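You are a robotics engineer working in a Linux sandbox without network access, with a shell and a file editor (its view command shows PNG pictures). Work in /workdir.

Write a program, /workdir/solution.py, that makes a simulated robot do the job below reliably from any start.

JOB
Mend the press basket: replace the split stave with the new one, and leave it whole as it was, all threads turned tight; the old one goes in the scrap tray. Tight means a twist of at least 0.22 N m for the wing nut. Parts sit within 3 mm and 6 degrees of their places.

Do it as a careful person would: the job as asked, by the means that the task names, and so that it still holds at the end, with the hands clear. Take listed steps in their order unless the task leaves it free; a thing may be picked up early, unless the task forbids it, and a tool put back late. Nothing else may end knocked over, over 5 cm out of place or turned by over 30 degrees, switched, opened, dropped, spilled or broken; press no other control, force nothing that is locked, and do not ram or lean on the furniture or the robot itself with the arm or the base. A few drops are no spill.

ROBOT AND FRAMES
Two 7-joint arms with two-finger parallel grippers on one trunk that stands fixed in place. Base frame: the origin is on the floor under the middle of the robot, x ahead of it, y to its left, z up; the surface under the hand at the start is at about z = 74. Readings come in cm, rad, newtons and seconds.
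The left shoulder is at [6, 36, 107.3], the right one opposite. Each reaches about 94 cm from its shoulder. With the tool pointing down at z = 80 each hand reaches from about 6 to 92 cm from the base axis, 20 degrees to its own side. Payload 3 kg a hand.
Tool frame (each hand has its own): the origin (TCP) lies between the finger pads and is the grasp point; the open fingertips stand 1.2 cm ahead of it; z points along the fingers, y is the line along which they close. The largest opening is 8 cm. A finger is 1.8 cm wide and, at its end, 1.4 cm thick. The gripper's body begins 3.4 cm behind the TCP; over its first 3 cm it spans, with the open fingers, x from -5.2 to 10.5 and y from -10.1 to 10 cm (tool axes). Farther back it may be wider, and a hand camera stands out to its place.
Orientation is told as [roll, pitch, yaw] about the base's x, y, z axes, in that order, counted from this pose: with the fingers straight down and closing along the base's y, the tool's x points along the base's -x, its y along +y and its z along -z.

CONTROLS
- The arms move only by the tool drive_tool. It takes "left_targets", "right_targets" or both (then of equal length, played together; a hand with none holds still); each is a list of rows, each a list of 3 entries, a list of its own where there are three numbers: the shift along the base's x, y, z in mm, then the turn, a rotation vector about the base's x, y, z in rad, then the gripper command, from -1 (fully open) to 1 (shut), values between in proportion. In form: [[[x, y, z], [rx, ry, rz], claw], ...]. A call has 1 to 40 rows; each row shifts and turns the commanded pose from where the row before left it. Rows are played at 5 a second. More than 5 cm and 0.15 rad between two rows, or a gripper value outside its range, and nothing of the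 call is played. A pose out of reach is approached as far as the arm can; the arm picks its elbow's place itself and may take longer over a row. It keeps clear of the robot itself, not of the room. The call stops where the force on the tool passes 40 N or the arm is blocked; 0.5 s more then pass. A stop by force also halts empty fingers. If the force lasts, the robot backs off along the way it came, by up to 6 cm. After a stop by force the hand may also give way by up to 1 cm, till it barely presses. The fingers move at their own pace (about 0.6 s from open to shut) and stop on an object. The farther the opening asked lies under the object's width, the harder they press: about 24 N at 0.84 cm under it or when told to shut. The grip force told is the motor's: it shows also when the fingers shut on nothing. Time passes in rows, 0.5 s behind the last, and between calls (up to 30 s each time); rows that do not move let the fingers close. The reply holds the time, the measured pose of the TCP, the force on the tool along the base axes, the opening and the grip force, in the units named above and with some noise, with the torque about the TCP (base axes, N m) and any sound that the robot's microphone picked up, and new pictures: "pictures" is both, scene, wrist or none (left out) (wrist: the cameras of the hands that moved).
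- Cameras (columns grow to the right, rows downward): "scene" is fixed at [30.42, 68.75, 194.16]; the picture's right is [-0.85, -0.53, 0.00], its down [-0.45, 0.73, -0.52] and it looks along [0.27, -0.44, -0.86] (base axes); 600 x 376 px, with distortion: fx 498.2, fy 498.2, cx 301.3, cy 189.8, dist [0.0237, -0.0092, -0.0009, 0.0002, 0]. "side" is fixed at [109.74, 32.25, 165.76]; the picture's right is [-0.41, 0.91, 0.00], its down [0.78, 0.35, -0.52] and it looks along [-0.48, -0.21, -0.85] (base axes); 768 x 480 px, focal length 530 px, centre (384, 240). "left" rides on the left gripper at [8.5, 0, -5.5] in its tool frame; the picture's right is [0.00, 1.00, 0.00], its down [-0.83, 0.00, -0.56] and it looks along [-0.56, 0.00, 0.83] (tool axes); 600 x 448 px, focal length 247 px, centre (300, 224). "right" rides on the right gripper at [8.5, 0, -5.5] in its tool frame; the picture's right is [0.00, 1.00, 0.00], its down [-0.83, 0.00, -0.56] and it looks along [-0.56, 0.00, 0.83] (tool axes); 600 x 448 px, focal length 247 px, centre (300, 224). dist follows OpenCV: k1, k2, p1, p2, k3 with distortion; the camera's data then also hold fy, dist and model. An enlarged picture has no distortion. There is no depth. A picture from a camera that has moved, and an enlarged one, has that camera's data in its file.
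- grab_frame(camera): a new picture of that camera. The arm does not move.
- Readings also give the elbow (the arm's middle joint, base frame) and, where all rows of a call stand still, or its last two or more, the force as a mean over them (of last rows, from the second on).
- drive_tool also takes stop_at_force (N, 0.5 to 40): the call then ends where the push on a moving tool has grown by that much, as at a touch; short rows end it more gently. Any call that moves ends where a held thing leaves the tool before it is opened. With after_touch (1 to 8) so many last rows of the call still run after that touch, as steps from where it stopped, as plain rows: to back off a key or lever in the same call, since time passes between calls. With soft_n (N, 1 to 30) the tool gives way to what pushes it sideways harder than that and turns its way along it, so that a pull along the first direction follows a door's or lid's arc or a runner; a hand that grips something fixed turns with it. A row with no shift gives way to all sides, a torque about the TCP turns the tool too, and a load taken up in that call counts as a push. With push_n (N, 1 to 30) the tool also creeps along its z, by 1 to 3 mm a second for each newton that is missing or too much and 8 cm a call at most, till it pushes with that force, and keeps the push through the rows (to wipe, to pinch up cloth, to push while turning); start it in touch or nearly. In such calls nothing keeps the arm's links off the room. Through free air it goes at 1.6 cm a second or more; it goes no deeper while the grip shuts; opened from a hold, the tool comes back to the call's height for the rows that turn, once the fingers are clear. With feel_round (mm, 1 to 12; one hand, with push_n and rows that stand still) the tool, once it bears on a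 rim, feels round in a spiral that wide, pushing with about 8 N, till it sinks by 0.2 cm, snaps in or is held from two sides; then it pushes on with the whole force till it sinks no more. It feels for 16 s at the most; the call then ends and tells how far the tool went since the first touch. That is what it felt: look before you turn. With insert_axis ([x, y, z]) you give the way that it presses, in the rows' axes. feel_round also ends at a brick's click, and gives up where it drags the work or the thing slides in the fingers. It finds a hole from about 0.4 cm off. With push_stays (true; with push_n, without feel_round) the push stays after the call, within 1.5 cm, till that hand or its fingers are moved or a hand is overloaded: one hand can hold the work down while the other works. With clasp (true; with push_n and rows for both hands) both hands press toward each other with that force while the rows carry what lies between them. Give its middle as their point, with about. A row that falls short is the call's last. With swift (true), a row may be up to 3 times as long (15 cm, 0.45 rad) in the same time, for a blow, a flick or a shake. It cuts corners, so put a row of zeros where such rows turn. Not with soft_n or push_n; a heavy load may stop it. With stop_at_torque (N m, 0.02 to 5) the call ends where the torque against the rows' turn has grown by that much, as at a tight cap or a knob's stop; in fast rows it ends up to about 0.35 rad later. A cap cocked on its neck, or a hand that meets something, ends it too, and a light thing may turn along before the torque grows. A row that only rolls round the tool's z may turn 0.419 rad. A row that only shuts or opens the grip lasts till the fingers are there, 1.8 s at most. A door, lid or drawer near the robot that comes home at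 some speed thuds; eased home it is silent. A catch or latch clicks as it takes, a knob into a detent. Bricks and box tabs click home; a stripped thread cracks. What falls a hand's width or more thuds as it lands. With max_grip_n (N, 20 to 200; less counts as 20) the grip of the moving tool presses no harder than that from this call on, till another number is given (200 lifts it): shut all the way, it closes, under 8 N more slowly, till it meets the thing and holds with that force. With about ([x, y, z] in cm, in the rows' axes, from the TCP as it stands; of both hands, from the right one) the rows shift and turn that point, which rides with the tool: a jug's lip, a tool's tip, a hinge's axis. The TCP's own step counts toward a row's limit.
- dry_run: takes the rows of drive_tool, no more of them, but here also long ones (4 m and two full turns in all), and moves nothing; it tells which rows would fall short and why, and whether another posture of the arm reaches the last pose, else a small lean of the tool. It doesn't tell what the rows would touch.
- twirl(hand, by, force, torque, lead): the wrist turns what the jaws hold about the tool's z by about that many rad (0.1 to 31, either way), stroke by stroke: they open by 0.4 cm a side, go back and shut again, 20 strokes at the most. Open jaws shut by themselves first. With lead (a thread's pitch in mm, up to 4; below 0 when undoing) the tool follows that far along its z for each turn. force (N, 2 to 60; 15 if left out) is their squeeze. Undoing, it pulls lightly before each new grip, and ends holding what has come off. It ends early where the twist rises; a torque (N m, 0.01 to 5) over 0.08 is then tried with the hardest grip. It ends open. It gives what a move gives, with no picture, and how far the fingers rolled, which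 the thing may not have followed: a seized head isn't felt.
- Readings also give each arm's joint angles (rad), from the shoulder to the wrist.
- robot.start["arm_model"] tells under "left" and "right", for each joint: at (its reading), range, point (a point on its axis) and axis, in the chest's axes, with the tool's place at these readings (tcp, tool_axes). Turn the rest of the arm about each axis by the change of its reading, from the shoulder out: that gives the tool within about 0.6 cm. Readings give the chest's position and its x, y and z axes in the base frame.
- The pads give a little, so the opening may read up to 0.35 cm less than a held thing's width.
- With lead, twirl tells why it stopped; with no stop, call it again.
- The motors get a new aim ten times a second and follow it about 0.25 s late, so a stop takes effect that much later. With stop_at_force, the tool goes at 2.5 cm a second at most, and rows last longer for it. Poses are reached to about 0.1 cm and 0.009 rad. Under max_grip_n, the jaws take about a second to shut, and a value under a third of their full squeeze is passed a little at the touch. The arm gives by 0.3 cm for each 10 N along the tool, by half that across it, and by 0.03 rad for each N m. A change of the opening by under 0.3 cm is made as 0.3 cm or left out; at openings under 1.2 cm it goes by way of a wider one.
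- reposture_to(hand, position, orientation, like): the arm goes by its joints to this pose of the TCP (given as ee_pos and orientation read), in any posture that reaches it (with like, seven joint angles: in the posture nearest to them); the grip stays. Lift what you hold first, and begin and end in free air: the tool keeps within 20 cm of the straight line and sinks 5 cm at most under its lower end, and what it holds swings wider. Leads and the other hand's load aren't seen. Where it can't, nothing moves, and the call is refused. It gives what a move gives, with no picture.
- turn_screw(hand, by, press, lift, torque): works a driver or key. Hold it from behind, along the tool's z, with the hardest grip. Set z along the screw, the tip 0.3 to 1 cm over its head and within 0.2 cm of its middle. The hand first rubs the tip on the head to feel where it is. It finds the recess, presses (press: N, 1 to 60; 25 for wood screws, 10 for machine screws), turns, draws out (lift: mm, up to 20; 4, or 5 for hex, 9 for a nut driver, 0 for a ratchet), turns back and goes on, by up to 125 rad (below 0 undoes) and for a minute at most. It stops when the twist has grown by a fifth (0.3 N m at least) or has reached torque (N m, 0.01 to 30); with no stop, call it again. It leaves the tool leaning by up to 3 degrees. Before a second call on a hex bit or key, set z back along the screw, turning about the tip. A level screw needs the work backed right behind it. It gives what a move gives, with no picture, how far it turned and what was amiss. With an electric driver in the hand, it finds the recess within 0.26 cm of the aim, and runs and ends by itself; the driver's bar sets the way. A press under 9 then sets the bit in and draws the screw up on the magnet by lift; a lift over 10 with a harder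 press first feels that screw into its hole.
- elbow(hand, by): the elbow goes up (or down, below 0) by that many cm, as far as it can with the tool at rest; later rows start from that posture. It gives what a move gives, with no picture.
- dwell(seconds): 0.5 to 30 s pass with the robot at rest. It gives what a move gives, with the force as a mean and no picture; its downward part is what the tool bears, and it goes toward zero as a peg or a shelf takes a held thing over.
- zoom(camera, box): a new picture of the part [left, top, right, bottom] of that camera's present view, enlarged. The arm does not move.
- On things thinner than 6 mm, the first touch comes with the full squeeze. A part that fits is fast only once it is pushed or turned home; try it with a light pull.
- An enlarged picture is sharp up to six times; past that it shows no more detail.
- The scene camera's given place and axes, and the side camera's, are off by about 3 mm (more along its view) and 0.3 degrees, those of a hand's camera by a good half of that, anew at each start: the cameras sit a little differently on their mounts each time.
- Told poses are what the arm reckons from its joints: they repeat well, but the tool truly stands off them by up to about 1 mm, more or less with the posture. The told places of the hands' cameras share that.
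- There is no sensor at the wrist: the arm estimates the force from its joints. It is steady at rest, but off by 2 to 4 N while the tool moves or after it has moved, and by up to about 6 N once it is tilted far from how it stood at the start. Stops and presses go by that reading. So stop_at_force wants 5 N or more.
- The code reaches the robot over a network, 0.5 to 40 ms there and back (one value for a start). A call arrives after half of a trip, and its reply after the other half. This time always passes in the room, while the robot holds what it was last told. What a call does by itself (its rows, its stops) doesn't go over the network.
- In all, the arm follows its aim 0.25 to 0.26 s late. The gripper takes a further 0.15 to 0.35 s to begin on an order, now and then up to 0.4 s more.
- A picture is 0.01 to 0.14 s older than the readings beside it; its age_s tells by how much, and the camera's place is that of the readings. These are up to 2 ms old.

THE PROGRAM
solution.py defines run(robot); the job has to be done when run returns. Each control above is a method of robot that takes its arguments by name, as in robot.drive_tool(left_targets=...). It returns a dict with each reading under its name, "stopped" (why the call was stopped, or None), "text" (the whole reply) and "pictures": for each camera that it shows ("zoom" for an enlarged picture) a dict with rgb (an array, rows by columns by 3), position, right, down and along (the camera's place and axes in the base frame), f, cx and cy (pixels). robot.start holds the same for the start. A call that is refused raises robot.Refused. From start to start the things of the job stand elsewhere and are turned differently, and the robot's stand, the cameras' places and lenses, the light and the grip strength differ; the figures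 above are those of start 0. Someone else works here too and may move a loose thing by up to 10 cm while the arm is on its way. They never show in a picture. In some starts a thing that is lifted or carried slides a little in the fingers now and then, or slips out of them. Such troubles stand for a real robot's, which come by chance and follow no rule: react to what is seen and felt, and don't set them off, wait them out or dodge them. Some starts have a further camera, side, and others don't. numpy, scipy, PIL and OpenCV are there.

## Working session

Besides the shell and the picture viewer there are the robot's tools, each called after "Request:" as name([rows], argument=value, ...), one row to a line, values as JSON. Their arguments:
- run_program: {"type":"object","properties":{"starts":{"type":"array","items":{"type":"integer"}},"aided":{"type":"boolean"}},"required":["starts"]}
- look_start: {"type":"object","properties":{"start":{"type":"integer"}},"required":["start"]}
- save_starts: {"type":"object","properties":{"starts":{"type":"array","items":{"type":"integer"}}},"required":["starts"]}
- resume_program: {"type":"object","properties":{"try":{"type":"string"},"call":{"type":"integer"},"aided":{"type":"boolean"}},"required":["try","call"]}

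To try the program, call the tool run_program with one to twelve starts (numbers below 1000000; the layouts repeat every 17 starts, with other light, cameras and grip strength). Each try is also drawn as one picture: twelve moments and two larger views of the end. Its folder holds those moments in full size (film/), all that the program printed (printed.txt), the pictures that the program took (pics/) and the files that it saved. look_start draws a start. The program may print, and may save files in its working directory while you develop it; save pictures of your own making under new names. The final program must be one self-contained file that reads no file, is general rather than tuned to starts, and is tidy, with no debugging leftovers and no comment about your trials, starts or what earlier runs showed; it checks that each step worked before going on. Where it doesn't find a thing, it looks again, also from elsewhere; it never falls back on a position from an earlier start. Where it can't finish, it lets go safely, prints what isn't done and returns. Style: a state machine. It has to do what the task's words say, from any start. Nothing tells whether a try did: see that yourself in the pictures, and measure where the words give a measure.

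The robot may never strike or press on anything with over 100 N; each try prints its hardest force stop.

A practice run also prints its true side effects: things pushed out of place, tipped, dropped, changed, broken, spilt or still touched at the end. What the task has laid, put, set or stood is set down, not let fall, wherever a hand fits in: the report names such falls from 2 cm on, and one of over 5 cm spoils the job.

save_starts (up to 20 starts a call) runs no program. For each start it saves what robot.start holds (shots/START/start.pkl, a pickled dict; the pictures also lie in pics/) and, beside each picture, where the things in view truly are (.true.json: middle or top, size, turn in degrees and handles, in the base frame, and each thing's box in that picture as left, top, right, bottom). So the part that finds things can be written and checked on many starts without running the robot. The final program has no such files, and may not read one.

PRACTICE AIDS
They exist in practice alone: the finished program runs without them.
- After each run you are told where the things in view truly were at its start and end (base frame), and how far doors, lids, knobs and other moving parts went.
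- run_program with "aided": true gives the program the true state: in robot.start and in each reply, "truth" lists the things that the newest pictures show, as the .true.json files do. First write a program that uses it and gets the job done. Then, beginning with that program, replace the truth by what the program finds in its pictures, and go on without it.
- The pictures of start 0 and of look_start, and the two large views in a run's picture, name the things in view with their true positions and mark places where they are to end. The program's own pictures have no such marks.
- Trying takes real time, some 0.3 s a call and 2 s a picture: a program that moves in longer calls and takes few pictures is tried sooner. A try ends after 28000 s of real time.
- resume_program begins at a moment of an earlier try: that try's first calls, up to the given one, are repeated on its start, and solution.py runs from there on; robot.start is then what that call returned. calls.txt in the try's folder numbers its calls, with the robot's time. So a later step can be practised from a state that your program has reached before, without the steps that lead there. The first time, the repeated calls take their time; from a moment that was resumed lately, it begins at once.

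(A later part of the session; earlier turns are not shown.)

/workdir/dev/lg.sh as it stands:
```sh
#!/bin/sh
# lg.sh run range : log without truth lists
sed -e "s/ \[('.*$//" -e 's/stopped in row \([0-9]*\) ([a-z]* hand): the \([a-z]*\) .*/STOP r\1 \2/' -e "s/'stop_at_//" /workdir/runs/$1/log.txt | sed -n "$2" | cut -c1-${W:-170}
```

Request:
run_program(starts=[34,35,36,37,38,39,40,41,43,46,49,50], aided=true)

```text
start 34: the program ran to its end; ended at 877 s after 394 calls; force stops 0; side effects: none; picture: runs/015_start34/film.png
truly, at the start (base frame, cm): juice pan middle [69.5, 13.2, 80.4], turned -108.0 degrees; new stave middle [62.4, 36.3, 79.8], turned -88.0 degrees; stave middle [63.9, 11.5, 80.0], turned -72.0 degrees; stave middle [66.0, 8.6, 80.0], turned -36.0 degrees; stave middle [69.4, 7.4, 80.0], turned 0.0 degrees; stave middle [72.9, 8.5, 80.0], turned 36.0 degrees; stave middle [75.0, 11.4, 80.0], turned 72.0 degrees; stave middle [75.0, 15.0, 80.0], turned 108.0 degrees; stave middle [72.9, 17.9, 80.0], turned 144.0 degrees; stave middle [69.5, 19.0, 80.0], turned 180.0 degrees; stave middle [66.1, 17.9, 80.0], turned -144.0 degrees; top hoop middle [69.5, 13.2, 84.6], turned -108.0 degrees; wing nut middle [72.2, 21.4, 86.6], turned -108.0 degrees; wing nut middle [66.8, 5.1, 86.6], turned -108.0 degrees; split stave middle [64.0, 15.1, 80.0], turned -108.0 degrees; basket scrap top [68.7, -14.2, 74.4], turned -53.0 degrees
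truly, at the end (base frame, cm): juice pan middle [69.4, 13.3, 80.4], turned -108.0 degrees; new stave middle [63.9, 15.0, 80.0], turned -108.0 degrees; stave middle [63.9, 11.5, 80.0], turned -72.0 degrees; stave middle [66.0, 8.6, 80.0], turned -36.0 degrees; stave middle [69.4, 7.5, 80.0], turned 0.0 degrees; stave middle [72.8, 8.6, 80.0], turned 36.0 degrees; stave middle [74.9, 11.5, 80.0], turned 72.0 degrees; stave middle [74.9, 15.0, 80.0], turned 108.0 degrees; stave middle [72.8, 17.9, 80.0], turned 144.0 degrees; stave middle [69.4, 19.1, 80.0], turned 180.0 degrees; stave middle [66.0, 18.0, 80.0], turned -144.0 degrees; top hoop middle [69.4, 13.2, 84.6], turned -108.0 degrees; wing nut middle [72.1, 21.4, 86.6], turned -136.0 degrees; wing nut middle [66.7, 5.1, 86.6], turned 39.0 degrees; split stave middle [69.7, -15.4, 75.7], turned -43.0 degrees; basket scrap top [68.7, -14.2, 74.4], turned -53.0 degrees
scrap_stave: the split stave slipped out of the fingers
set_new_stave: the new stave slipped out of the fingers
seat_hoop: the fingers did not shut properly on the hoop
perch_nut: the wing nut slipped out of the fingers

start 35: the program ran to its end; ended at 794 s after 402 calls; force stops 0; side effects: none; picture: runs/015_start35/film.png
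truly, at the start (base frame, cm): juice pan middle [43.8, 2.7, 80.4], turned -64.0 degrees; new stave middle [53.0, 23.0, 79.8], turned -101.0 degrees; stave middle [41.0, -2.4, 80.0], turned -28.0 degrees; stave middle [44.6, -3.1, 80.0], turned 8.0 degrees; stave middle [47.8, -1.5, 80.0], turned 44.0 degrees; stave middle [49.5, 1.6, 80.0], turned 80.0 degrees; stave middle [49.0, 5.2, 80.0], turned 116.0 degrees; stave middle [46.6, 7.8, 80.0], turned 152.0 degrees; stave middle [43.0, 8.4, 80.0], turned -172.0 degrees; stave middle [39.8, 6.9, 80.0], turned -136.0 degrees; stave middle [38.1, 3.7, 80.0], turned -100.0 degrees; top hoop middle [43.8, 2.7, 84.6], turned -64.0 degrees; wing nut middle [40.1, 10.4, 86.6], turned -64.0 degrees; wing nut middle [47.5, -5.1, 86.6], turned -64.0 degrees; split stave middle [38.6, 0.2, 80.0], turned -64.0 degrees; basket scrap top [64.6, -25.3, 74.4], turned -91.0 degrees
truly, at the end (base frame, cm): juice pan middle [43.7, 2.7, 80.4], turned -65.0 degrees; new stave middle [36.6, 2.2, 79.3], turned -86.0 degrees; stave middle [41.0, -2.4, 80.0], turned -29.0 degrees; stave middle [44.4, -3.0, 80.0], turned 7.0 degrees; stave middle [47.7, -1.5, 80.0], turned 43.0 degrees; stave middle [49.4, 1.6, 80.0], turned 79.0 degrees; stave middle [49.0, 5.1, 80.0], turned 115.0 degrees; stave middle [46.6, 7.8, 80.0], turned 151.0 degrees; stave middle [43.0, 8.5, 80.0], turned -173.0 degrees; stave middle [39.9, 7.1, 80.1], turned -136.0 degrees; stave middle [38.3, 4.4, 80.1], turned -101.0 degrees; top hoop middle [51.2, 46.8, 74.8], turned -15.0 degrees; wing nut middle [43.0, -21.0, 75.2], turned 90.0 degrees; wing nut middle [62.9, -8.0, 75.2], turned 60.0 degrees; split stave middle [64.7, -25.4, 75.0], turned 89.0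 degrees; basket scrap top [64.6, -25.3, 74.4], turned -91.0 degrees
park_nut: the wing nut slipped out of the fingers
scrap_stave: the split stave slipped out of the fingers
scrap_stave: the split stave is not to be seen
set_new_stave: the right arm fell short of its pose
set_new_stave: the right arm fell short of its pose
recover: the new stave did not come down where it should
straighten_staves: the fingers did not shut properly on the leaning stave
straighten_staves: the fingers met something on the way to the leaning stave
straighten_staves: the fingers met something on the way to the leaning stave
straighten_staves: the fingers met something on the way to the leaning stave
straighten_staves: the fingers met something on the way to the leaning stave
straighten_staves: the fingers met something on the way to the leaning stave
straighten_staves: the fingers met something on the way to the leaning stave
straighten_staves: the fingers met something on the way to the leaning stave
straighten_staves: the fingers met something on the way to the leaning stave
straighten_staves: the fingers did not shut properly on the leaning stave
straighten_staves: the fingers did not shut properly on the leaning stave
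straighten_staves: the fingers did not shut properly on the leaning stave
Not done: the hoop is not on the basket; not both wing nuts are tight

start 36: the program ran to its end; ended at 863 s after 401 calls; force stops 0; side effects: none; picture: runs/015_start36/film.png
truly, at the start (base frame, cm): juice pan middle [65.0, 11.4, 80.4], turned -48.0 degrees; new stave middle [48.9, 36.1, 79.8], turned -99.0 degrees; stave middle [63.9, 5.7, 80.0], turned -12.0 degrees; stave middle [67.4, 6.1, 80.0], turned 24.0 degrees; stave middle [70.1, 8.5, 80.0], turned 60.0 degrees; stave middle [70.8, 12.1, 80.0], turned 96.0 degrees; stave middle [69.3, 15.3, 80.0], turned 132.0 degrees; stave middle [66.2, 17.1, 80.0], turned 168.0 degrees; stave middle [62.6, 16.7, 80.0], turned -156.0 degrees; stave middle [60.0, 14.3, 80.0], turned -120.0 degrees; stave middle [59.3, 10.8, 80.0], turned -84.0 degrees; top hoop middle [65.0, 11.4, 84.6], turned -48.0 degrees; wing nut middle [59.2, 17.8, 86.6], turned -48.0 degrees; wing nut middle [70.8, 5.1, 86.6], turned -48.0 degrees; split stave middle [60.7, 7.5, 80.0], turned -48.0 degrees; basket scrap top [64.2, -16.3, 74.4], turned -86.0 degrees
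truly, at the end (base frame, cm): juice pan middle [64.9, 11.3, 80.4], turned -48.0 degrees; new stave middle [60.6, 7.4, 80.0], turned -48.0 degrees; stave middle [63.7, 5.7, 80.0], turned -12.0 degrees; stave middle [67.3, 6.0, 80.0], turned 24.0 degrees; stave middle [69.9, 8.4, 80.0], turned 60.0 degrees; stave middle [70.7, 11.9, 80.0], turned 96.0 degrees; stave middle [69.2, 15.2, 80.0], turned 132.0 degrees; stave middle [66.1, 17.0, 80.0], turned 168.0 degrees; stave middle [62.5, 16.6, 80.0], turned -156.0 degrees; stave middle [59.9, 14.2, 80.0], turned -120.0 degrees; stave middle [59.1, 10.7, 80.0], turned -84.0 degrees; top hoop middle [64.9, 11.3, 84.6], turned -48.0 degrees; wing nut middle [59.2, 17.7, 86.6], turned -69.0 degrees; wing nut middle [70.7, 5.0, 86.6], turned -71.0 degrees; split stave middle [62.8, -16.4, 75.7], turned 170.0 degrees; basket scrap top [64.2, -16.3, 74.4], turned -86.0 degrees
park_nut: the wing nut slipped out of the fingers
scrap_stave: the split stave slipped out of the fingers
set_new_stave: the new stave slipped out of the fingers

start 37: the program ran to its end; ended at 815 s after 373 calls; force stops 0; side effects: none; picture: runs/015_start37/film.png
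truly, at the start (base frame, cm): juice pan middle [67.6, 12.5, 80.4], turned -94.0 degrees; new stave middle [66.6, 33.2, 79.8], turned -87.0 degrees; stave middle [62.7, 9.5, 80.0], turned -58.0 degrees; stave middle [65.4, 7.1, 80.0], turned -22.0 degrees; stave middle [69.0, 6.9, 80.0], turned 14.0 degrees; stave middle [72.0, 8.8, 80.0], turned 50.0 degrees; stave middle [73.4, 12.1, 80.0], turned 86.0 degrees; stave middle [72.5, 15.6, 80.0], turned 122.0 degrees; stave middle [69.8, 17.9, 80.0], turned 158.0 degrees; stave middle [66.2, 18.1, 80.0], turned -166.0 degrees; stave middle [63.2, 16.3, 80.0], turned -130.0 degrees; top hoop middle [67.6, 12.5, 84.6], turned -94.0 degrees; wing nut middle [68.3, 21.1, 86.6], turned -94.0 degrees; wing nut middle [67.0, 3.9, 86.6], turned -94.0 degrees; split stave middle [61.8, 13.0, 80.0], turned -94.0 degrees; basket scrap top [76.3, -13.1, 74.4], turned -100.0 degrees
truly, at the end (base frame, cm): juice pan middle [67.6, 12.5, 80.4], turned -94.0 degrees; new stave middle [61.8, 12.9, 80.0], turned -95.0 degrees; stave middle [62.7, 9.5, 80.0], turned -58.0 degrees; stave middle [65.4, 7.1, 80.0], turned -22.0 degrees; stave middle [69.0, 6.9, 80.0], turned 14.0 degrees; stave middle [72.0, 8.7, 80.0], turned 50.0 degrees; stave middle [73.4, 12.1, 80.0], turned 86.0 degrees; stave middle [72.6, 15.5, 80.0], turned 122.0 degrees; stave middle [69.8, 17.9, 80.0], turned 158.0 degrees; stave middle [66.3, 18.1, 80.0], turned -166.0 degrees; stave middle [63.2, 16.3, 80.0], turned -130.0 degrees; top hoop middle [67.6, 12.4, 84.6], turned -95.0 degrees; wing nut middle [68.3, 21.1, 86.6], turned 55.0 degrees; wing nut middle [67.0, 3.9, 86.6], turned 56.0 degrees; split stave middle [76.4, -13.1, 75.0], turned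 50.0 degrees; basket scrap top [76.3, -13.1, 74.4], turned -100.0 degrees
park_hoop: the hoop slipped out of the fingers
scrap_stave: the split stave slipped out of the fingers
perch_nut: the wing nut slipped out of the fingers

start 38: the program ran to its end; ended at 851 s after 409 calls; force stops 0; side effects: none; picture: runs/015_start38/film.png
truly, at the start (base frame, cm): juice pan middle [78.7, 18.0, 80.4], turned -76.0 degrees; new stave middle [82.4, 39.5, 79.8], turned -87.0 degrees; stave middle [74.9, 13.6, 80.0], turned -40.0 degrees; stave middle [78.2, 12.2, 80.0], turned -4.0 degrees; stave middle [81.7, 13.0, 80.0], turned 32.0 degrees; stave middle [84.1, 15.8, 80.0], turned 68.0 degrees; stave middle [84.3, 19.4, 80.0], turned 104.0 degrees; stave middle [82.4, 22.4, 80.0], turned 140.0 degrees; stave middle [79.1, 23.8, 80.0], turned 176.0 degrees; stave middle [75.6, 22.9, 80.0], turned -148.0 degrees; stave middle [73.3, 20.2, 80.0], turned -112.0 degrees; top hoop middle [78.7, 18.0, 84.6], turned -76.0 degrees; wing nut middle [76.7, 26.3, 86.6], turned -76.0 degrees; wing nut middle [80.7, 9.6, 86.6], turned -76.0 degrees; split stave middle [73.1, 16.6, 80.0], turned -76.0 degrees; basket scrap top [78.8, -11.0, 74.4], turned -57.0 degrees
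truly, at the end (base frame, cm): juice pan middle [78.7, 18.0, 80.4], turned -76.0 degrees; new stave middle [73.1, 16.6, 80.0], turned 104.0 degrees; stave middle [74.9, 13.6, 80.0], turned -40.0 degrees; stave middle [78.3, 12.2, 80.0], turned -4.0 degrees; stave middle [81.7, 13.1, 80.0], turned 32.0 degrees; stave middle [84.1, 15.8, 80.0], turned 68.0 degrees; stave middle [84.3, 19.4, 80.0], turned 104.0 degrees; stave middle [82.4, 22.4, 80.0], turned 140.0 degrees; stave middle [79.1, 23.8, 80.0], turned 176.0 degrees; stave middle [75.6, 22.9, 80.0], turned -148.0 degrees; stave middle [73.3, 20.2, 80.0], turned -112.0 degrees; top hoop middle [78.7, 18.0, 84.6], turned -76.0 degrees; wing nut middle [76.6, 26.4, 86.6], turned -108.0 degrees; wing nut middle [80.7, 9.7, 86.6], turned 74.0 degrees; split stave middle [78.3, -9.7, 75.7], turned 61.0 degrees; basket scrap top [78.8, -11.0, 74.4], turned -57.0 degrees
park_nut: the wing nut slipped out of the fingers
set_new_stave: the new stave slipped out of the fingers
perch_nut: the wing nut slipped out of the fingers

start 39: the program ran to its end; ended at 1025 s after 461 calls; force stops 0; side effects: none; picture: runs/015_start39/film.png
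truly, at the start (base frame, cm): juice pan middle [72.2, 3.3, 80.4], turned -121.0 degrees; new stave middle [52.3, 20.8, 79.8], turned -88.0 degrees; stave middle [66.4, 2.8, 80.0], turned -85.0 degrees; stave middle [67.8, -0.5, 80.0], turned -49.0 degrees; stave middle [70.9, -2.3, 80.0], turned -13.0 degrees; stave middle [74.4, -2.0, 80.0], turned 23.0 degrees; stave middle [77.2, 0.4, 80.0], turned 59.0 degrees; stave middle [78.0, 3.9, 80.0], turned 95.0 degrees; stave middle [76.6, 7.2, 80.0], turned 131.0 degrees; stave middle [73.5, 9.0, 80.0], turned 167.0 degrees; stave middle [69.9, 8.7, 80.0], turned -157.0 degrees; top hoop middle [72.2, 3.3, 84.6], turned -121.0 degrees; wing nut middle [76.6, 10.7, 86.6], turned -121.0 degrees; wing nut middle [67.8, -4.0, 86.6], turned -121.0 degrees; split stave middle [67.2, 6.3, 80.0], turned -121.0 degrees; basket scrap top [67.5, -25.8, 74.4], turned -105.0 degrees
truly, at the end (base frame, cm): juice pan middle [72.1, 3.4, 80.4], turned -121.0 degrees; new stave middle [67.1, 6.4, 80.0], turned 59.0 degrees; stave middle [66.3, 2.9, 80.0], turned -85.0 degrees; stave middle [67.7, -0.4, 80.0], turned -49.0 degrees; stave middle [70.8, -2.2, 80.0], turned -13.0 degrees; stave middle [74.4, -1.9, 80.0], turned 23.0 degrees; stave middle [77.1, 0.4, 80.0], turned 59.0 degrees; stave middle [77.9, 3.9, 80.0], turned 95.0 degrees; stave middle [76.5, 7.2, 80.0], turned 131.0 degrees; stave middle [73.4, 9.1, 80.0], turned 167.0 degrees; stave middle [69.9, 8.8, 80.0], turned -157.0 degrees; top hoop middle [72.1, 3.4, 84.6], turned -121.0 degrees; wing nut middle [76.6, 10.8, 86.6], turned -153.0 degrees; wing nut middle [67.7, -4.0, 86.6], turned -154.0 degrees; split stave middle [67.6, -25.9, 75.0], turned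 -14.0 degrees; basket scrap top [67.5, -25.8, 74.4], turned -105.0 degrees
park_nut: the wing nut slipped out of the fingers
park_nut: the wing nut slipped out of the fingers
scrap_stave: the split stave slipped out of the fingers
scrap_stave: no hand could get at the split stave
set_new_stave: the new stave slipped out of the fingers
perch_nut: the wing nut slipped out of the fingers

start 40: the program ran to its end; ended at 904 s after 402 calls; force stops 0; side effects: none; picture: runs/015_start40/film.png
truly, at the start (base frame, cm): juice pan middle [74.3, -4.2, 80.4], turned -119.0 degrees; new stave middle [73.8, 20.8, 79.8], turned -50.0 degrees; stave middle [68.6, -4.9, 80.0], turned -83.0 degrees; stave middle [70.1, -8.1, 80.0], turned -47.0 degrees; stave middle [73.2, -9.9, 80.0], turned -11.0 degrees; stave middle [76.8, -9.4, 80.0], turned 25.0 degrees; stave middle [79.4, -7.0, 80.0], turned 61.0 degrees; stave middle [80.1, -3.5, 80.0], turned 97.0 degrees; stave middle [78.6, -0.2, 80.0], turned 133.0 degrees; stave middle [75.4, 1.5, 80.0], turned 169.0 degrees; stave middle [71.9, 1.1, 80.0], turned -155.0 degrees; top hoop middle [74.3, -4.2, 84.6], turned -119.0 degrees; wing nut middle [78.5, 3.3, 86.6], turned -119.0 degrees; wing nut middle [70.2, -11.7, 86.6], turned -119.0 degrees; split stave middle [69.3, -1.4, 80.0], turned -119.0 degrees; basket scrap top [79.6, -34.4, 74.4], turned -117.0 degrees
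truly, at the end (base frame, cm): juice pan middle [74.4, -4.2, 80.4], turned -119.0 degrees; new stave middle [69.2, -1.4, 80.0], turned -119.0 degrees; stave middle [68.6, -4.9, 80.0], turned -83.0 degrees; stave middle [70.1, -8.2, 80.0], turned -47.0 degrees; stave middle [73.3, -9.9, 80.0], turned -11.0 degrees; stave middle [76.8, -9.4, 80.0], turned 25.0 degrees; stave middle [79.4, -7.0, 80.0], turned 61.0 degrees; stave middle [80.1, -3.4, 80.0], turned 97.0 degrees; stave middle [78.6, -0.2, 80.0], turned 133.0 degrees; stave middle [75.4, 1.5, 80.0], turned 169.0 degrees; stave middle [71.9, 1.0, 80.0], turned -154.0 degrees; top hoop middle [74.4, -4.2, 84.6], turned -119.0 degrees; wing nut middle [78.5, 3.4, 86.6], turned -144.0 degrees; wing nut middle [70.2, -11.7, 86.6], turned 27.0 degrees; split stave middle [79.7, -34.4, 75.0], turned 64.0 degrees; basket scrap top [79.6, -34.4, 74.4], turned -117.0 degrees
park_nut: the wing nut slipped out of the fingers
scrap_stave: the split stave slipped out of the fingers
scrap_stave: the split stave slipped out of the fingers
set_new_stave: the new stave slipped out of the fingers

start 41: the program ran to its end; ended at 1058 s after 529 calls; force stops 0; side effects: none; picture: runs/015_start41/film.png
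truly, at the start (base frame, cm): juice pan middle [62.0, 10.1, 80.4], turned -95.0 degrees; new stave middle [45.6, 29.2, 79.8], turned -81.0 degrees; stave middle [57.0, 7.2, 80.0], turned -59.0 degrees; stave middle [59.7, 4.8, 80.0], turned -23.0 degrees; stave middle [63.3, 4.5, 80.0], turned 13.0 degrees; stave middle [66.3, 6.3, 80.0], turned 49.0 degrees; stave middle [67.8, 9.6, 80.0], turned 85.0 degrees; stave middle [67.0, 13.1, 80.0], turned 121.0 degrees; stave middle [64.3, 15.5, 80.0], turned 157.0 degrees; stave middle [60.7, 15.8, 80.0], turned -167.0 degrees; stave middle [57.7, 14.0, 80.0], turned -131.0 degrees; top hoop middle [62.0, 10.1, 84.6], turned -95.0 degrees; wing nut middle [62.8, 18.7, 86.6], turned -95.0 degrees; wing nut middle [61.2, 1.6, 86.6], turned -95.0 degrees; split stave middle [56.2, 10.7, 80.0], turned -95.0 degrees; basket scrap top [60.6, -19.7, 74.4], turned -94.0 degrees
truly, at the end (base frame, cm): juice pan middle [62.0, 10.2, 80.4], turned -95.0 degrees; new stave middle [56.1, 10.8, 80.0], turned -95.0 degrees; stave middle [57.0, 7.2, 80.0], turned -59.0 degrees; stave middle [59.7, 4.8, 80.0], turned -23.0 degrees; stave middle [63.2, 4.5, 80.0], turned 13.0 degrees; stave middle [66.3, 6.3, 80.0], turned 49.0 degrees; stave middle [67.7, 9.6, 80.0], turned 85.0 degrees; stave middle [67.0, 13.1, 80.0], turned 121.0 degrees; stave middle [64.3, 15.5, 80.0], turned 157.0 degrees; stave middle [60.7, 15.8, 80.0], turned -167.0 degrees; stave middle [57.6, 14.0, 80.0], turned -131.0 degrees; top hoop middle [65.9, 20.9, 80.9], turned -64.0 degrees; wing nut middle [70.1, 29.8, 75.2], turned -60.0 degrees; wing nut middle [48.1, -7.1, 75.2], turned -105.0 degrees; split stave middle [60.8, -19.6, 75.7], turned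 -69.0 degrees; basket scrap top [60.6, -19.7, 74.4], turned -94.0 degrees
scrap_stave: the split stave slipped out of the fingers
seat_hoop: the hoop slipped out of the fingers
seat_hoop: the hoop is not to be seen
seat_hoop: the hoop is not to be seen
seat_hoop: the hoop is not to be seen
seat_hoop: the hoop is not to be seen
seat_hoop: the hoop is not to be seen
seat_hoop: the hoop is not to be seen
seat_hoop: no hand could get at the hoop
seat_hoop: the hoop is not to be seen
seat_hoop: the hoop is not to be seen
seat_hoop: no hand could get at the hoop
seat_hoop: the hoop is not to be seen
Not done: the hoop is not on the basket; not both wing nuts are tight

start 43: the program ran to its end; ended at 448 s after 199 calls; force stops 0; side effects: none; picture: runs/015_start43/film.png
truly, at the start (base frame, cm): juice pan middle [65.9, 4.9, 80.4], turned -83.0 degrees; new stave middle [64.2, 22.8, 79.8], turned -113.0 degrees; stave middle [61.6, 0.9, 80.0], turned -47.0 degrees; stave middle [64.8, -0.8, 80.0], turned -11.0 degrees; stave middle [68.3, -0.4, 80.0], turned 25.0 degrees; stave middle [71.0, 2.0, 80.0], turned 61.0 degrees; stave middle [71.7, 5.5, 80.0], turned 97.0 degrees; stave middle [70.2, 8.8, 80.0], turned 133.0 degrees; stave middle [67.0, 10.6, 80.0], turned 169.0 degrees; stave middle [63.5, 10.1, 80.0], turned -155.0 degrees; stave middle [60.8, 7.7, 80.0], turned -119.0 degrees; top hoop middle [65.9, 4.9, 84.6], turned -83.0 degrees; wing nut middle [64.9, 13.4, 86.6], turned -83.0 degrees; wing nut middle [66.9, -3.7, 86.6], turned -83.0 degrees; split stave middle [60.1, 4.2, 80.0], turned -83.0 degrees; basket scrap top [66.4, -27.4, 74.4], turned -71.0 degrees
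truly, at the end (base frame, cm): juice pan middle [65.8, 4.9, 80.4], turned -82.0 degrees; new stave middle [64.2, 22.9, 79.8], turned -113.0 degrees; stave middle [61.6, 0.9, 80.0], turned -46.0 degrees; stave middle [64.8, -0.8, 80.0], turned -10.0 degrees; stave middle [68.3, -0.3, 80.0], turned 26.0 degrees; stave middle [70.9, 2.2, 80.0], turned 62.0 degrees; stave middle [71.5, 5.7, 80.0], turned 98.0 degrees; stave middle [70.0, 9.0, 80.0], turned 134.0 degrees; stave middle [66.8, 10.7, 80.0], turned 170.0 degrees; stave middle [63.3, 10.2, 80.0], turned -154.0 degrees; stave middle [60.7, 7.7, 80.0], turned -118.0 degrees; top hoop middle [65.8, 4.9, 84.6], turned -82.0 degrees; wing nut middle [61.6, 16.9, 74.8], turned -161.0 degrees; wing nut middle [66.9, -3.6, 86.6], turned -82.0 degrees; split stave middle [60.0, 4.2, 80.0], turned -82.0 degrees; basket scrap top [66.4, -27.4, 74.4], turned -71.0 degrees
park_nut: the wing nut slipped out of the fingers
park_nut: no hand could get at the wing nut
park_nut: no hand could get at the wing nut
park_nut: no hand could get at the wing nut
park_nut: no hand could get at the wing nut
park_nut: no hand could get at the wing nut
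park_nut: no hand could get at the wing nut
park_nut: no hand could get at the wing nut
park_nut: no hand could get at the wing nut
park_nut: no hand could get at the wing nut
park_nut: no hand could get at the wing nut
park_nut: no hand could get at the wing nut
Not done: the split stave is not in the scrap tray; the new stave is not in the basket; not both wing nuts are tight

start 46: the program ran to its end; ended at 859 s after 391 calls; force stops 0; side effects: none; picture: runs/015_start46/film.png
truly, at the start (base frame, cm): juice pan middle [49.2, 14.0, 80.4], turned -85.0 degrees; new stave middle [48.8, 32.9, 79.8], turned -74.0 degrees; stave middle [44.8, 10.2, 80.0], turned -49.0 degrees; stave middle [47.9, 8.3, 80.0], turned -13.0 degrees; stave middle [51.4, 8.6, 80.0], turned 23.0 degrees; stave middle [54.2, 10.9, 80.0], turned 59.0 degrees; stave middle [55.0, 14.4, 80.0], turned 95.0 degrees; stave middle [53.6, 17.7, 80.0], turned 131.0 degrees; stave middle [50.6, 19.6, 80.0], turned 167.0 degrees; stave middle [47.0, 19.3, 80.0], turned -157.0 degrees; stave middle [44.3, 17.0, 80.0], turned -121.0 degrees; top hoop middle [49.2, 14.0, 84.6], turned -85.0 degrees; wing nut middle [48.5, 22.5, 86.6], turned -85.0 degrees; wing nut middle [49.9, 5.4, 86.6], turned -85.0 degrees; split stave middle [43.4, 13.5, 80.0], turned -85.0 degrees; basket scrap top [46.3, -20.8, 74.4], turned -83.0 degrees
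truly, at the end (base frame, cm): juice pan middle [49.2, 14.0, 80.4], turned -85.0 degrees; new stave middle [43.4, 13.5, 80.0], turned -84.0 degrees; stave middle [44.8, 10.2, 80.0], turned -49.0 degrees; stave middle [47.9, 8.3, 80.0], turned -13.0 degrees; stave middle [51.4, 8.6, 80.0], turned 23.0 degrees; stave middle [55.0, 14.5, 80.0], turned 95.0 degrees; stave middle [53.6, 17.8, 80.0], turned 131.0 degrees; stave middle [50.5, 19.6, 80.0], turned 167.0 degrees; stave middle [46.9, 19.3, 80.0], turned -157.0 degrees; top hoop middle [49.2, 14.0, 84.6], turned 95.0 degrees; wing nut middle [48.5, 22.6, 86.6], turned 62.0 degrees; wing nut middle [49.9, 5.4, 86.6], turned -114.0 degrees; split stave middle [46.4, -20.7, 75.7], turned 2.0 degrees; basket scrap top [46.3, -20.8, 74.4], turned -83.0 degrees
park_nut: the wing nut slipped out of the fingers
scrap_stave: the split stave slipped out of the fingers
set_new_stave: the new stave slipped out of the fingers

start 49: the program ran to its end; ended at 819 s after 383 calls; force stops 0; side effects: none; picture: runs/015_start49/film.png
truly, at the start (base frame, cm): juice pan middle [55.3, 8.1, 80.4], turned -76.0 degrees; new stave middle [61.9, 33.1, 79.8], turned -58.0 degrees; stave middle [51.6, 3.6, 80.0], turned -40.0 degrees; stave middle [54.9, 2.3, 80.0], turned -4.0 degrees; stave middle [58.4, 3.2, 80.0], turned 32.0 degrees; stave middle [60.7, 6.0, 80.0], turned 68.0 degrees; stave middle [60.9, 9.6, 80.0], turned 104.0 degrees; stave middle [59.0, 12.6, 80.0], turned 140.0 degrees; stave middle [55.7, 13.9, 80.0], turned 176.0 degrees; stave middle [52.2, 13.0, 80.0], turned -148.0 degrees; stave middle [49.9, 10.3, 80.0], turned -112.0 degrees; top hoop middle [55.3, 8.1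, 84.6], turned -76.0 degrees; wing nut middle [53.2, 16.4, 86.6], turned -76.0 degrees; wing nut middle [57.5, -0.2, 86.6], turned -76.0 degrees; split stave middle [49.7, 6.7, 80.0], turned -76.0 degrees; basket scrap top [81.9, -18.1, 74.4], turned -94.0 degrees
truly, at the end (base frame, cm): juice pan middle [55.2, 8.1, 80.4], turned -75.0 degrees; new stave middle [49.6, 6.6, 80.0], turned -75.0 degrees; stave middle [51.5, 3.6, 80.0], turned -39.0 degrees; stave middle [54.8, 2.3, 80.0], turned -3.0 degrees; stave middle [58.3, 3.2, 80.0], turned 33.0 degrees; stave middle [60.5, 6.0, 80.0], turned 69.0 degrees; stave middle [60.8, 9.6, 80.0], turned 105.0 degrees; stave middle [58.8, 12.6, 80.0], turned 141.0 degrees; stave middle [55.5, 13.9, 80.0], turned 177.0 degrees; stave middle [52.0, 13.0, 80.0], turned -147.0 degrees; stave middle [49.8, 10.2, 80.0], turned -111.0 degrees; top hoop middle [55.2, 8.1, 84.6], turned -75.0 degrees; wing nut middle [53.0, 16.4, 86.6], turned -102.0 degrees; wing nut middle [57.3, -0.2, 86.6], turned 81.0 degrees; split stave middle [80.3, -19.6, 75.7], turned -156.0 degrees; basket scrap top [81.9, -18.1, 74.4], turned -94.0 degrees
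park_nut: the wing nut slipped out of the fingers
scrap_stave: the split stave slipped out of the fingers
perch_nut: the wing nut slipped out of the fingers

start 50: the program ran to its end; ended at 1133 s after 524 calls; force stops 0; side effects: none; picture: runs/015_start50/film.png
truly, at the start (base frame, cm): juice pan middle [71.4, 4.9, 80.4], turned -79.0 degrees; new stave middle [60.0, 23.8, 79.8], turned -101.0 degrees; stave middle [67.4, 0.6, 80.0], turned -43.0 degrees; stave middle [70.7, -0.9, 80.0], turned -7.0 degrees; stave middle [74.2, -0.2, 80.0], turned 29.0 degrees; stave middle [76.7, 2.4, 80.0], turned 65.0 degrees; stave middle [77.1, 6.0, 80.0], turned 101.0 degrees; stave middle [75.4, 9.1, 80.0], turned 137.0 degrees; stave middle [72.1, 10.6, 80.0], turned 173.0 degrees; stave middle [68.6, 9.9, 80.0], turned -151.0 degrees; stave middle [66.1, 7.3, 80.0], turned -115.0 degrees; top hoop middle [71.4, 4.9, 84.6], turned -79.0 degrees; wing nut middle [69.8, 13.3, 86.6], turned -79.0 degrees; wing nut middle [73.0, -3.6, 86.6], turned -79.0 degrees; split stave middle [65.7, 3.8, 80.0], turned -79.0 degrees; basket scrap top [65.2, -31.0, 74.4], turned -81.0 degrees
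truly, at the end (base frame, cm): juice pan middle [71.4, 4.8, 80.4], turned -79.0 degrees; new stave middle [65.7, 3.8, 80.0], turned 101.0 degrees; stave middle [67.4, 0.6, 80.0], turned -43.0 degrees; stave middle [70.7, -0.9, 80.0], turned -7.0 degrees; stave middle [74.2, -0.2, 80.0], turned 29.0 degrees; stave middle [76.7, 2.4, 80.0], turned 65.0 degrees; stave middle [77.1, 5.9, 80.0], turned 101.0 degrees; stave middle [75.4, 9.1, 80.0], turned 137.0 degrees; stave middle [72.1, 10.6, 80.0], turned 173.0 degrees; stave middle [68.6, 9.9, 80.0], turned -151.0 degrees; stave middle [66.2, 7.3, 80.0], turned -115.0 degrees; top hoop middle [71.4, 4.8, 84.6], turned -79.0 degrees; wing nut middle [69.8, 13.3, 86.6], turned 75.0 degrees; wing nut middle [73.0, -3.6, 86.6], turned -105.0 degrees; split stave middle [65.3, -31.1, 75.0], turned 99.0 degrees; basket scrap top [65.2, -31.0, 74.4], turned -81.0 degrees
scrap_stave: the split stave slipped out of the fingers
set_new_stave: the new stave slipped out of the fingers
seat_hoop: the hoop slipped out of the fingers
perch_nut: the wing nut slipped out of the fingers
perch_nut: the wing nut slipped out of the fingers
```

```bash
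cd /workdir; W=215 dev/lg.sh 015_start35 '/== set_new_stave/,+105p' | grep -v "fit_about\|likely_poses\|fit_shape sight\|look" | head -90
```

```text
== set_new_stave
== pick_up new stave
      -> choose_grip [right; grip([0.0, 0.0, 8.9] yaw -0.0 tilt 180.0 w1.2 usual True)]  0.1s
#239 r t 515.5 [53.05, 23.32, 89.29] [0.005, -0.003, 1.387] F [0.8, -0.3, 0.8] T -0.04 w 4.21 q [0.4, 1.0, 0.8, -0.2]   
      fit_shape still_there [53.06, 23.13, 74.82] yaw -101.1 tilt 0.3 sup 0.92 n 78  0.0s
      fit_shape still_there [53.06, 23.13, 74.84] yaw -101.1 tilt 0.4 sup 0.94 n 78  0.0s
      -> still_there True  0.1s
#241 r t 516.7 [53.02, 23.04, 89.23] [-0.004, -0.004, 1.379] F [0.8, -0.2, 0.7] T -0.07 w 3.42 q [0.4, 1.0, 0.8, -0.2]   
#242 r t 519.6 [53.05, 23.03, 83.73] [-0.004, -0.004, 1.379] F [0.1, 0.9, 2.2] T -0.02 w 3.42 q [0.4, 1.1, 0.7, -0.2] {force': 9}  
#243 r t 521.1 [53.05, 23.04, 83.75] [-0.004, -0.004, 1.379] F [0.2, 1.2, 2.4] T -0.03 w 1.18 q [0.4, 1.1, 0.7, -0.2]   
#244 r t 523.0 [53.03, 23.04, 86.37] [-0.004, -0.004, 1.379] F [1.1, -0.7, 1.0] T -0.01 w 1.2 q [0.4, 1.1, 0.7, -0.2] {force': 12}  
#245 r t 523.9 [53.01, 23.04, 88.31] [-0.004, -0.004, 1.379] F [-0.9, 0.3, 1.5] T 0.09 w 1.2 q [0.4, 1.0, 0.8, -0.2]   
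      -> check_hold True ([0.13, 0.01, 8.89], [0.01, 0.007, 3.137]) 0.0s
#247 r t 528.3 [31.05, -3.19, 90.53] [-0.005, -0.003, 2.003] F [1.0, -0.2, 0.2] T 0.07 w 1.2 q [-0.9, 0.4, 1.7, -0.6]   
#249 r t 529.9 [30.99, -3.2, 104.59] [-0.005, -0.003, 2.003] F [0.8, -0.8, -0.8] T 0.03 w 1.2 q [-1.1, 0.7, 2.2, -0.6]   
#250 r t 534.0 [52.67, -19.39, 109.15] [0.002, -0.002, 0.0] F [2.3, 0.8, 0.1] T 0.04 w 1.2 q [0.2, -0.2, 0.1, 0.3] {'hand': 'right', 'position': [52.69, -19.44, 109.1], 'orientation': [0.0, 0.0, 0.0], 'like': [0.243
#251 r t 537.9 [38.61, 0.83, 91.87] [-0.024, -0.002, 2.004] F [-0.1, 3.0, 29.4] T -0.06 w 1.2 q [0.5, 0.1, 0.3, -1.1]   
!! set_new_stave the right arm fell short of its pose
== recover
#252 r t 538.6 [38.59, 0.83, 91.87] [-0.024, -0.002, 2.004] F [-0.3, 3.2, 29.7] T -0.04 w 1.2 q [0.5, 0.1, 0.3, -1.1]   
== set_new_stave
#253 r t 540.1 [30.82, -3.59, 89.12] [0.012, -0.012, 1.999] F [0.2, 0.3, 1.0] T -0.03 w 1.2 q [0.6, -0.1, 0.4, -1.1]   
!! set_new_stave the right arm fell short of its pose
== recover
#254 r t 541.2 [30.8, -3.62, 91.53] [0.012, -0.012, 1.999] F [0.2, -0.9, -0.3] T -0.09 w 1.2 q [0.6, -0.1, 0.4, -1.2]   
== park
      -> free_spot [46.0, -35.0, 74.02] yaw 0.0 tilt 0.0  0.0s
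      -> choose_place [46.0, -35.0, 74.02] yaw -120.0 tilt 0.0  0.1s
#255 r t 544.2 [46.04, -34.96, 86.89] [-0.003, -0.005, 1.047] F [0.7, 0.6, 0.3] T -0.03 w 1.2 q [0.1, -0.0, -0.0, -1.0]   
      -> check_hold True ([2.56, 0.11, 8.82], [-0.394, -0.018, -3.111]) 0.2s
#257 r t 545.3 [46.14, -34.69, 86.91] [-0.011, -0.253, 1.054] F [0.4, 0.6, 0.9] T 0.12 w 1.2 q [0.1, -0.0, -0.1, -1.6]   
#258 r t 547.0 [46.16, -34.74, 83.99] [-0.01, -0.251, 1.052] F [-0.4, 1.2, 0.6] T 0.08 w 1.2 q [0.1, 0.1, -0.0, -1.8] {force': 8}  
#259 r t 549.1 [46.19, -34.73, 82.52] [-0.01, -0.251, 1.052] F [0.4, 0.5, 2.1] T 0.0 w 1.2 q [0.1, 0.1, -0.0, -1.9] {force': 6}  
      -> lower -0.7  0.0s
!! park the new stave did not come down where it should
!! recover the new stave did not come down where it should
== recover
#260 r t 550.6 [46.08, -34.76, 86.97] [-0.008, -0.251, 1.052] F [-0.6, -0.2, 0.8] T -0.12 w 1.2 q [0.1, -0.0, -0.1, -1.6]   
== set_new_stave
#261 r t 553.9 [30.92, -2.86, 90.81] [-0.01, -0.255, 2.014] F [1.0, 1.3, -0.3] T 0.09 w 1.2 q [0.6, -0.1, 0.3, -1.6]   
#263 r t 555.7 [38.45, 0.51, 90.83] [-0.014, -0.247, 2.016] F [1.8, 0.1, 0.5] T 0.06 w 1.2 q [0.5, 0.1, 0.3, -1.6]   
      -> check_hold True ([1.19, -0.11, 8.47], [-0.185, 0.012, -3.136]) 0.1s
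#266 r t 556.7 [38.46, 0.41, 90.78] [0.003, -0.118, 2.006] F [1.7, -0.3, -0.6] T -0.04 w 1.2 q [0.6, 0.1, 0.2, -1.3]   
#267 r t 559.8 [38.4, 0.44, 84.44] [0.003, -0.12, 2.005] F [0.9, -0.6, 0.7] T 0.14 w 1.2 q [0.6, 0.2, 0.2, -1.3] {force': 8}  
#268 r t 561.9 [38.37, 0.54, 83.29] [0.003, -0.12, 2.005] F [-0.7, -0.4, 1.3] T 0.1 w 1.2 q [0.6, 0.3, 0.2, -1.3] {force': 6} STOP r8 force
      -> lower -0.31  0.0s
#269 r t 563.8 [38.38, 0.34, 87.8] [0.003, -0.12, 2.005] F [0.2, -0.3, -0.2] T -0.05 w 2.8 q [0.6, 0.2, 0.3, -1.3]   
== straighten_staves
#270 r t 566.5 [43.77, 2.6, 94.99] [0.002, 0.003, 0.794] F [0.5, 0.1, 1.0] T -0.06 w 2.8 q [0.6, 0.1, 0.2, 0.0]   
      best_fit measure_on_basket [38.49, 0.25, 75.0] yaw -63.9 tilt 6.1 sup 0.63 n 82  0.0s
      -> measure_stave [0.63; 1.07]  0.0s
```

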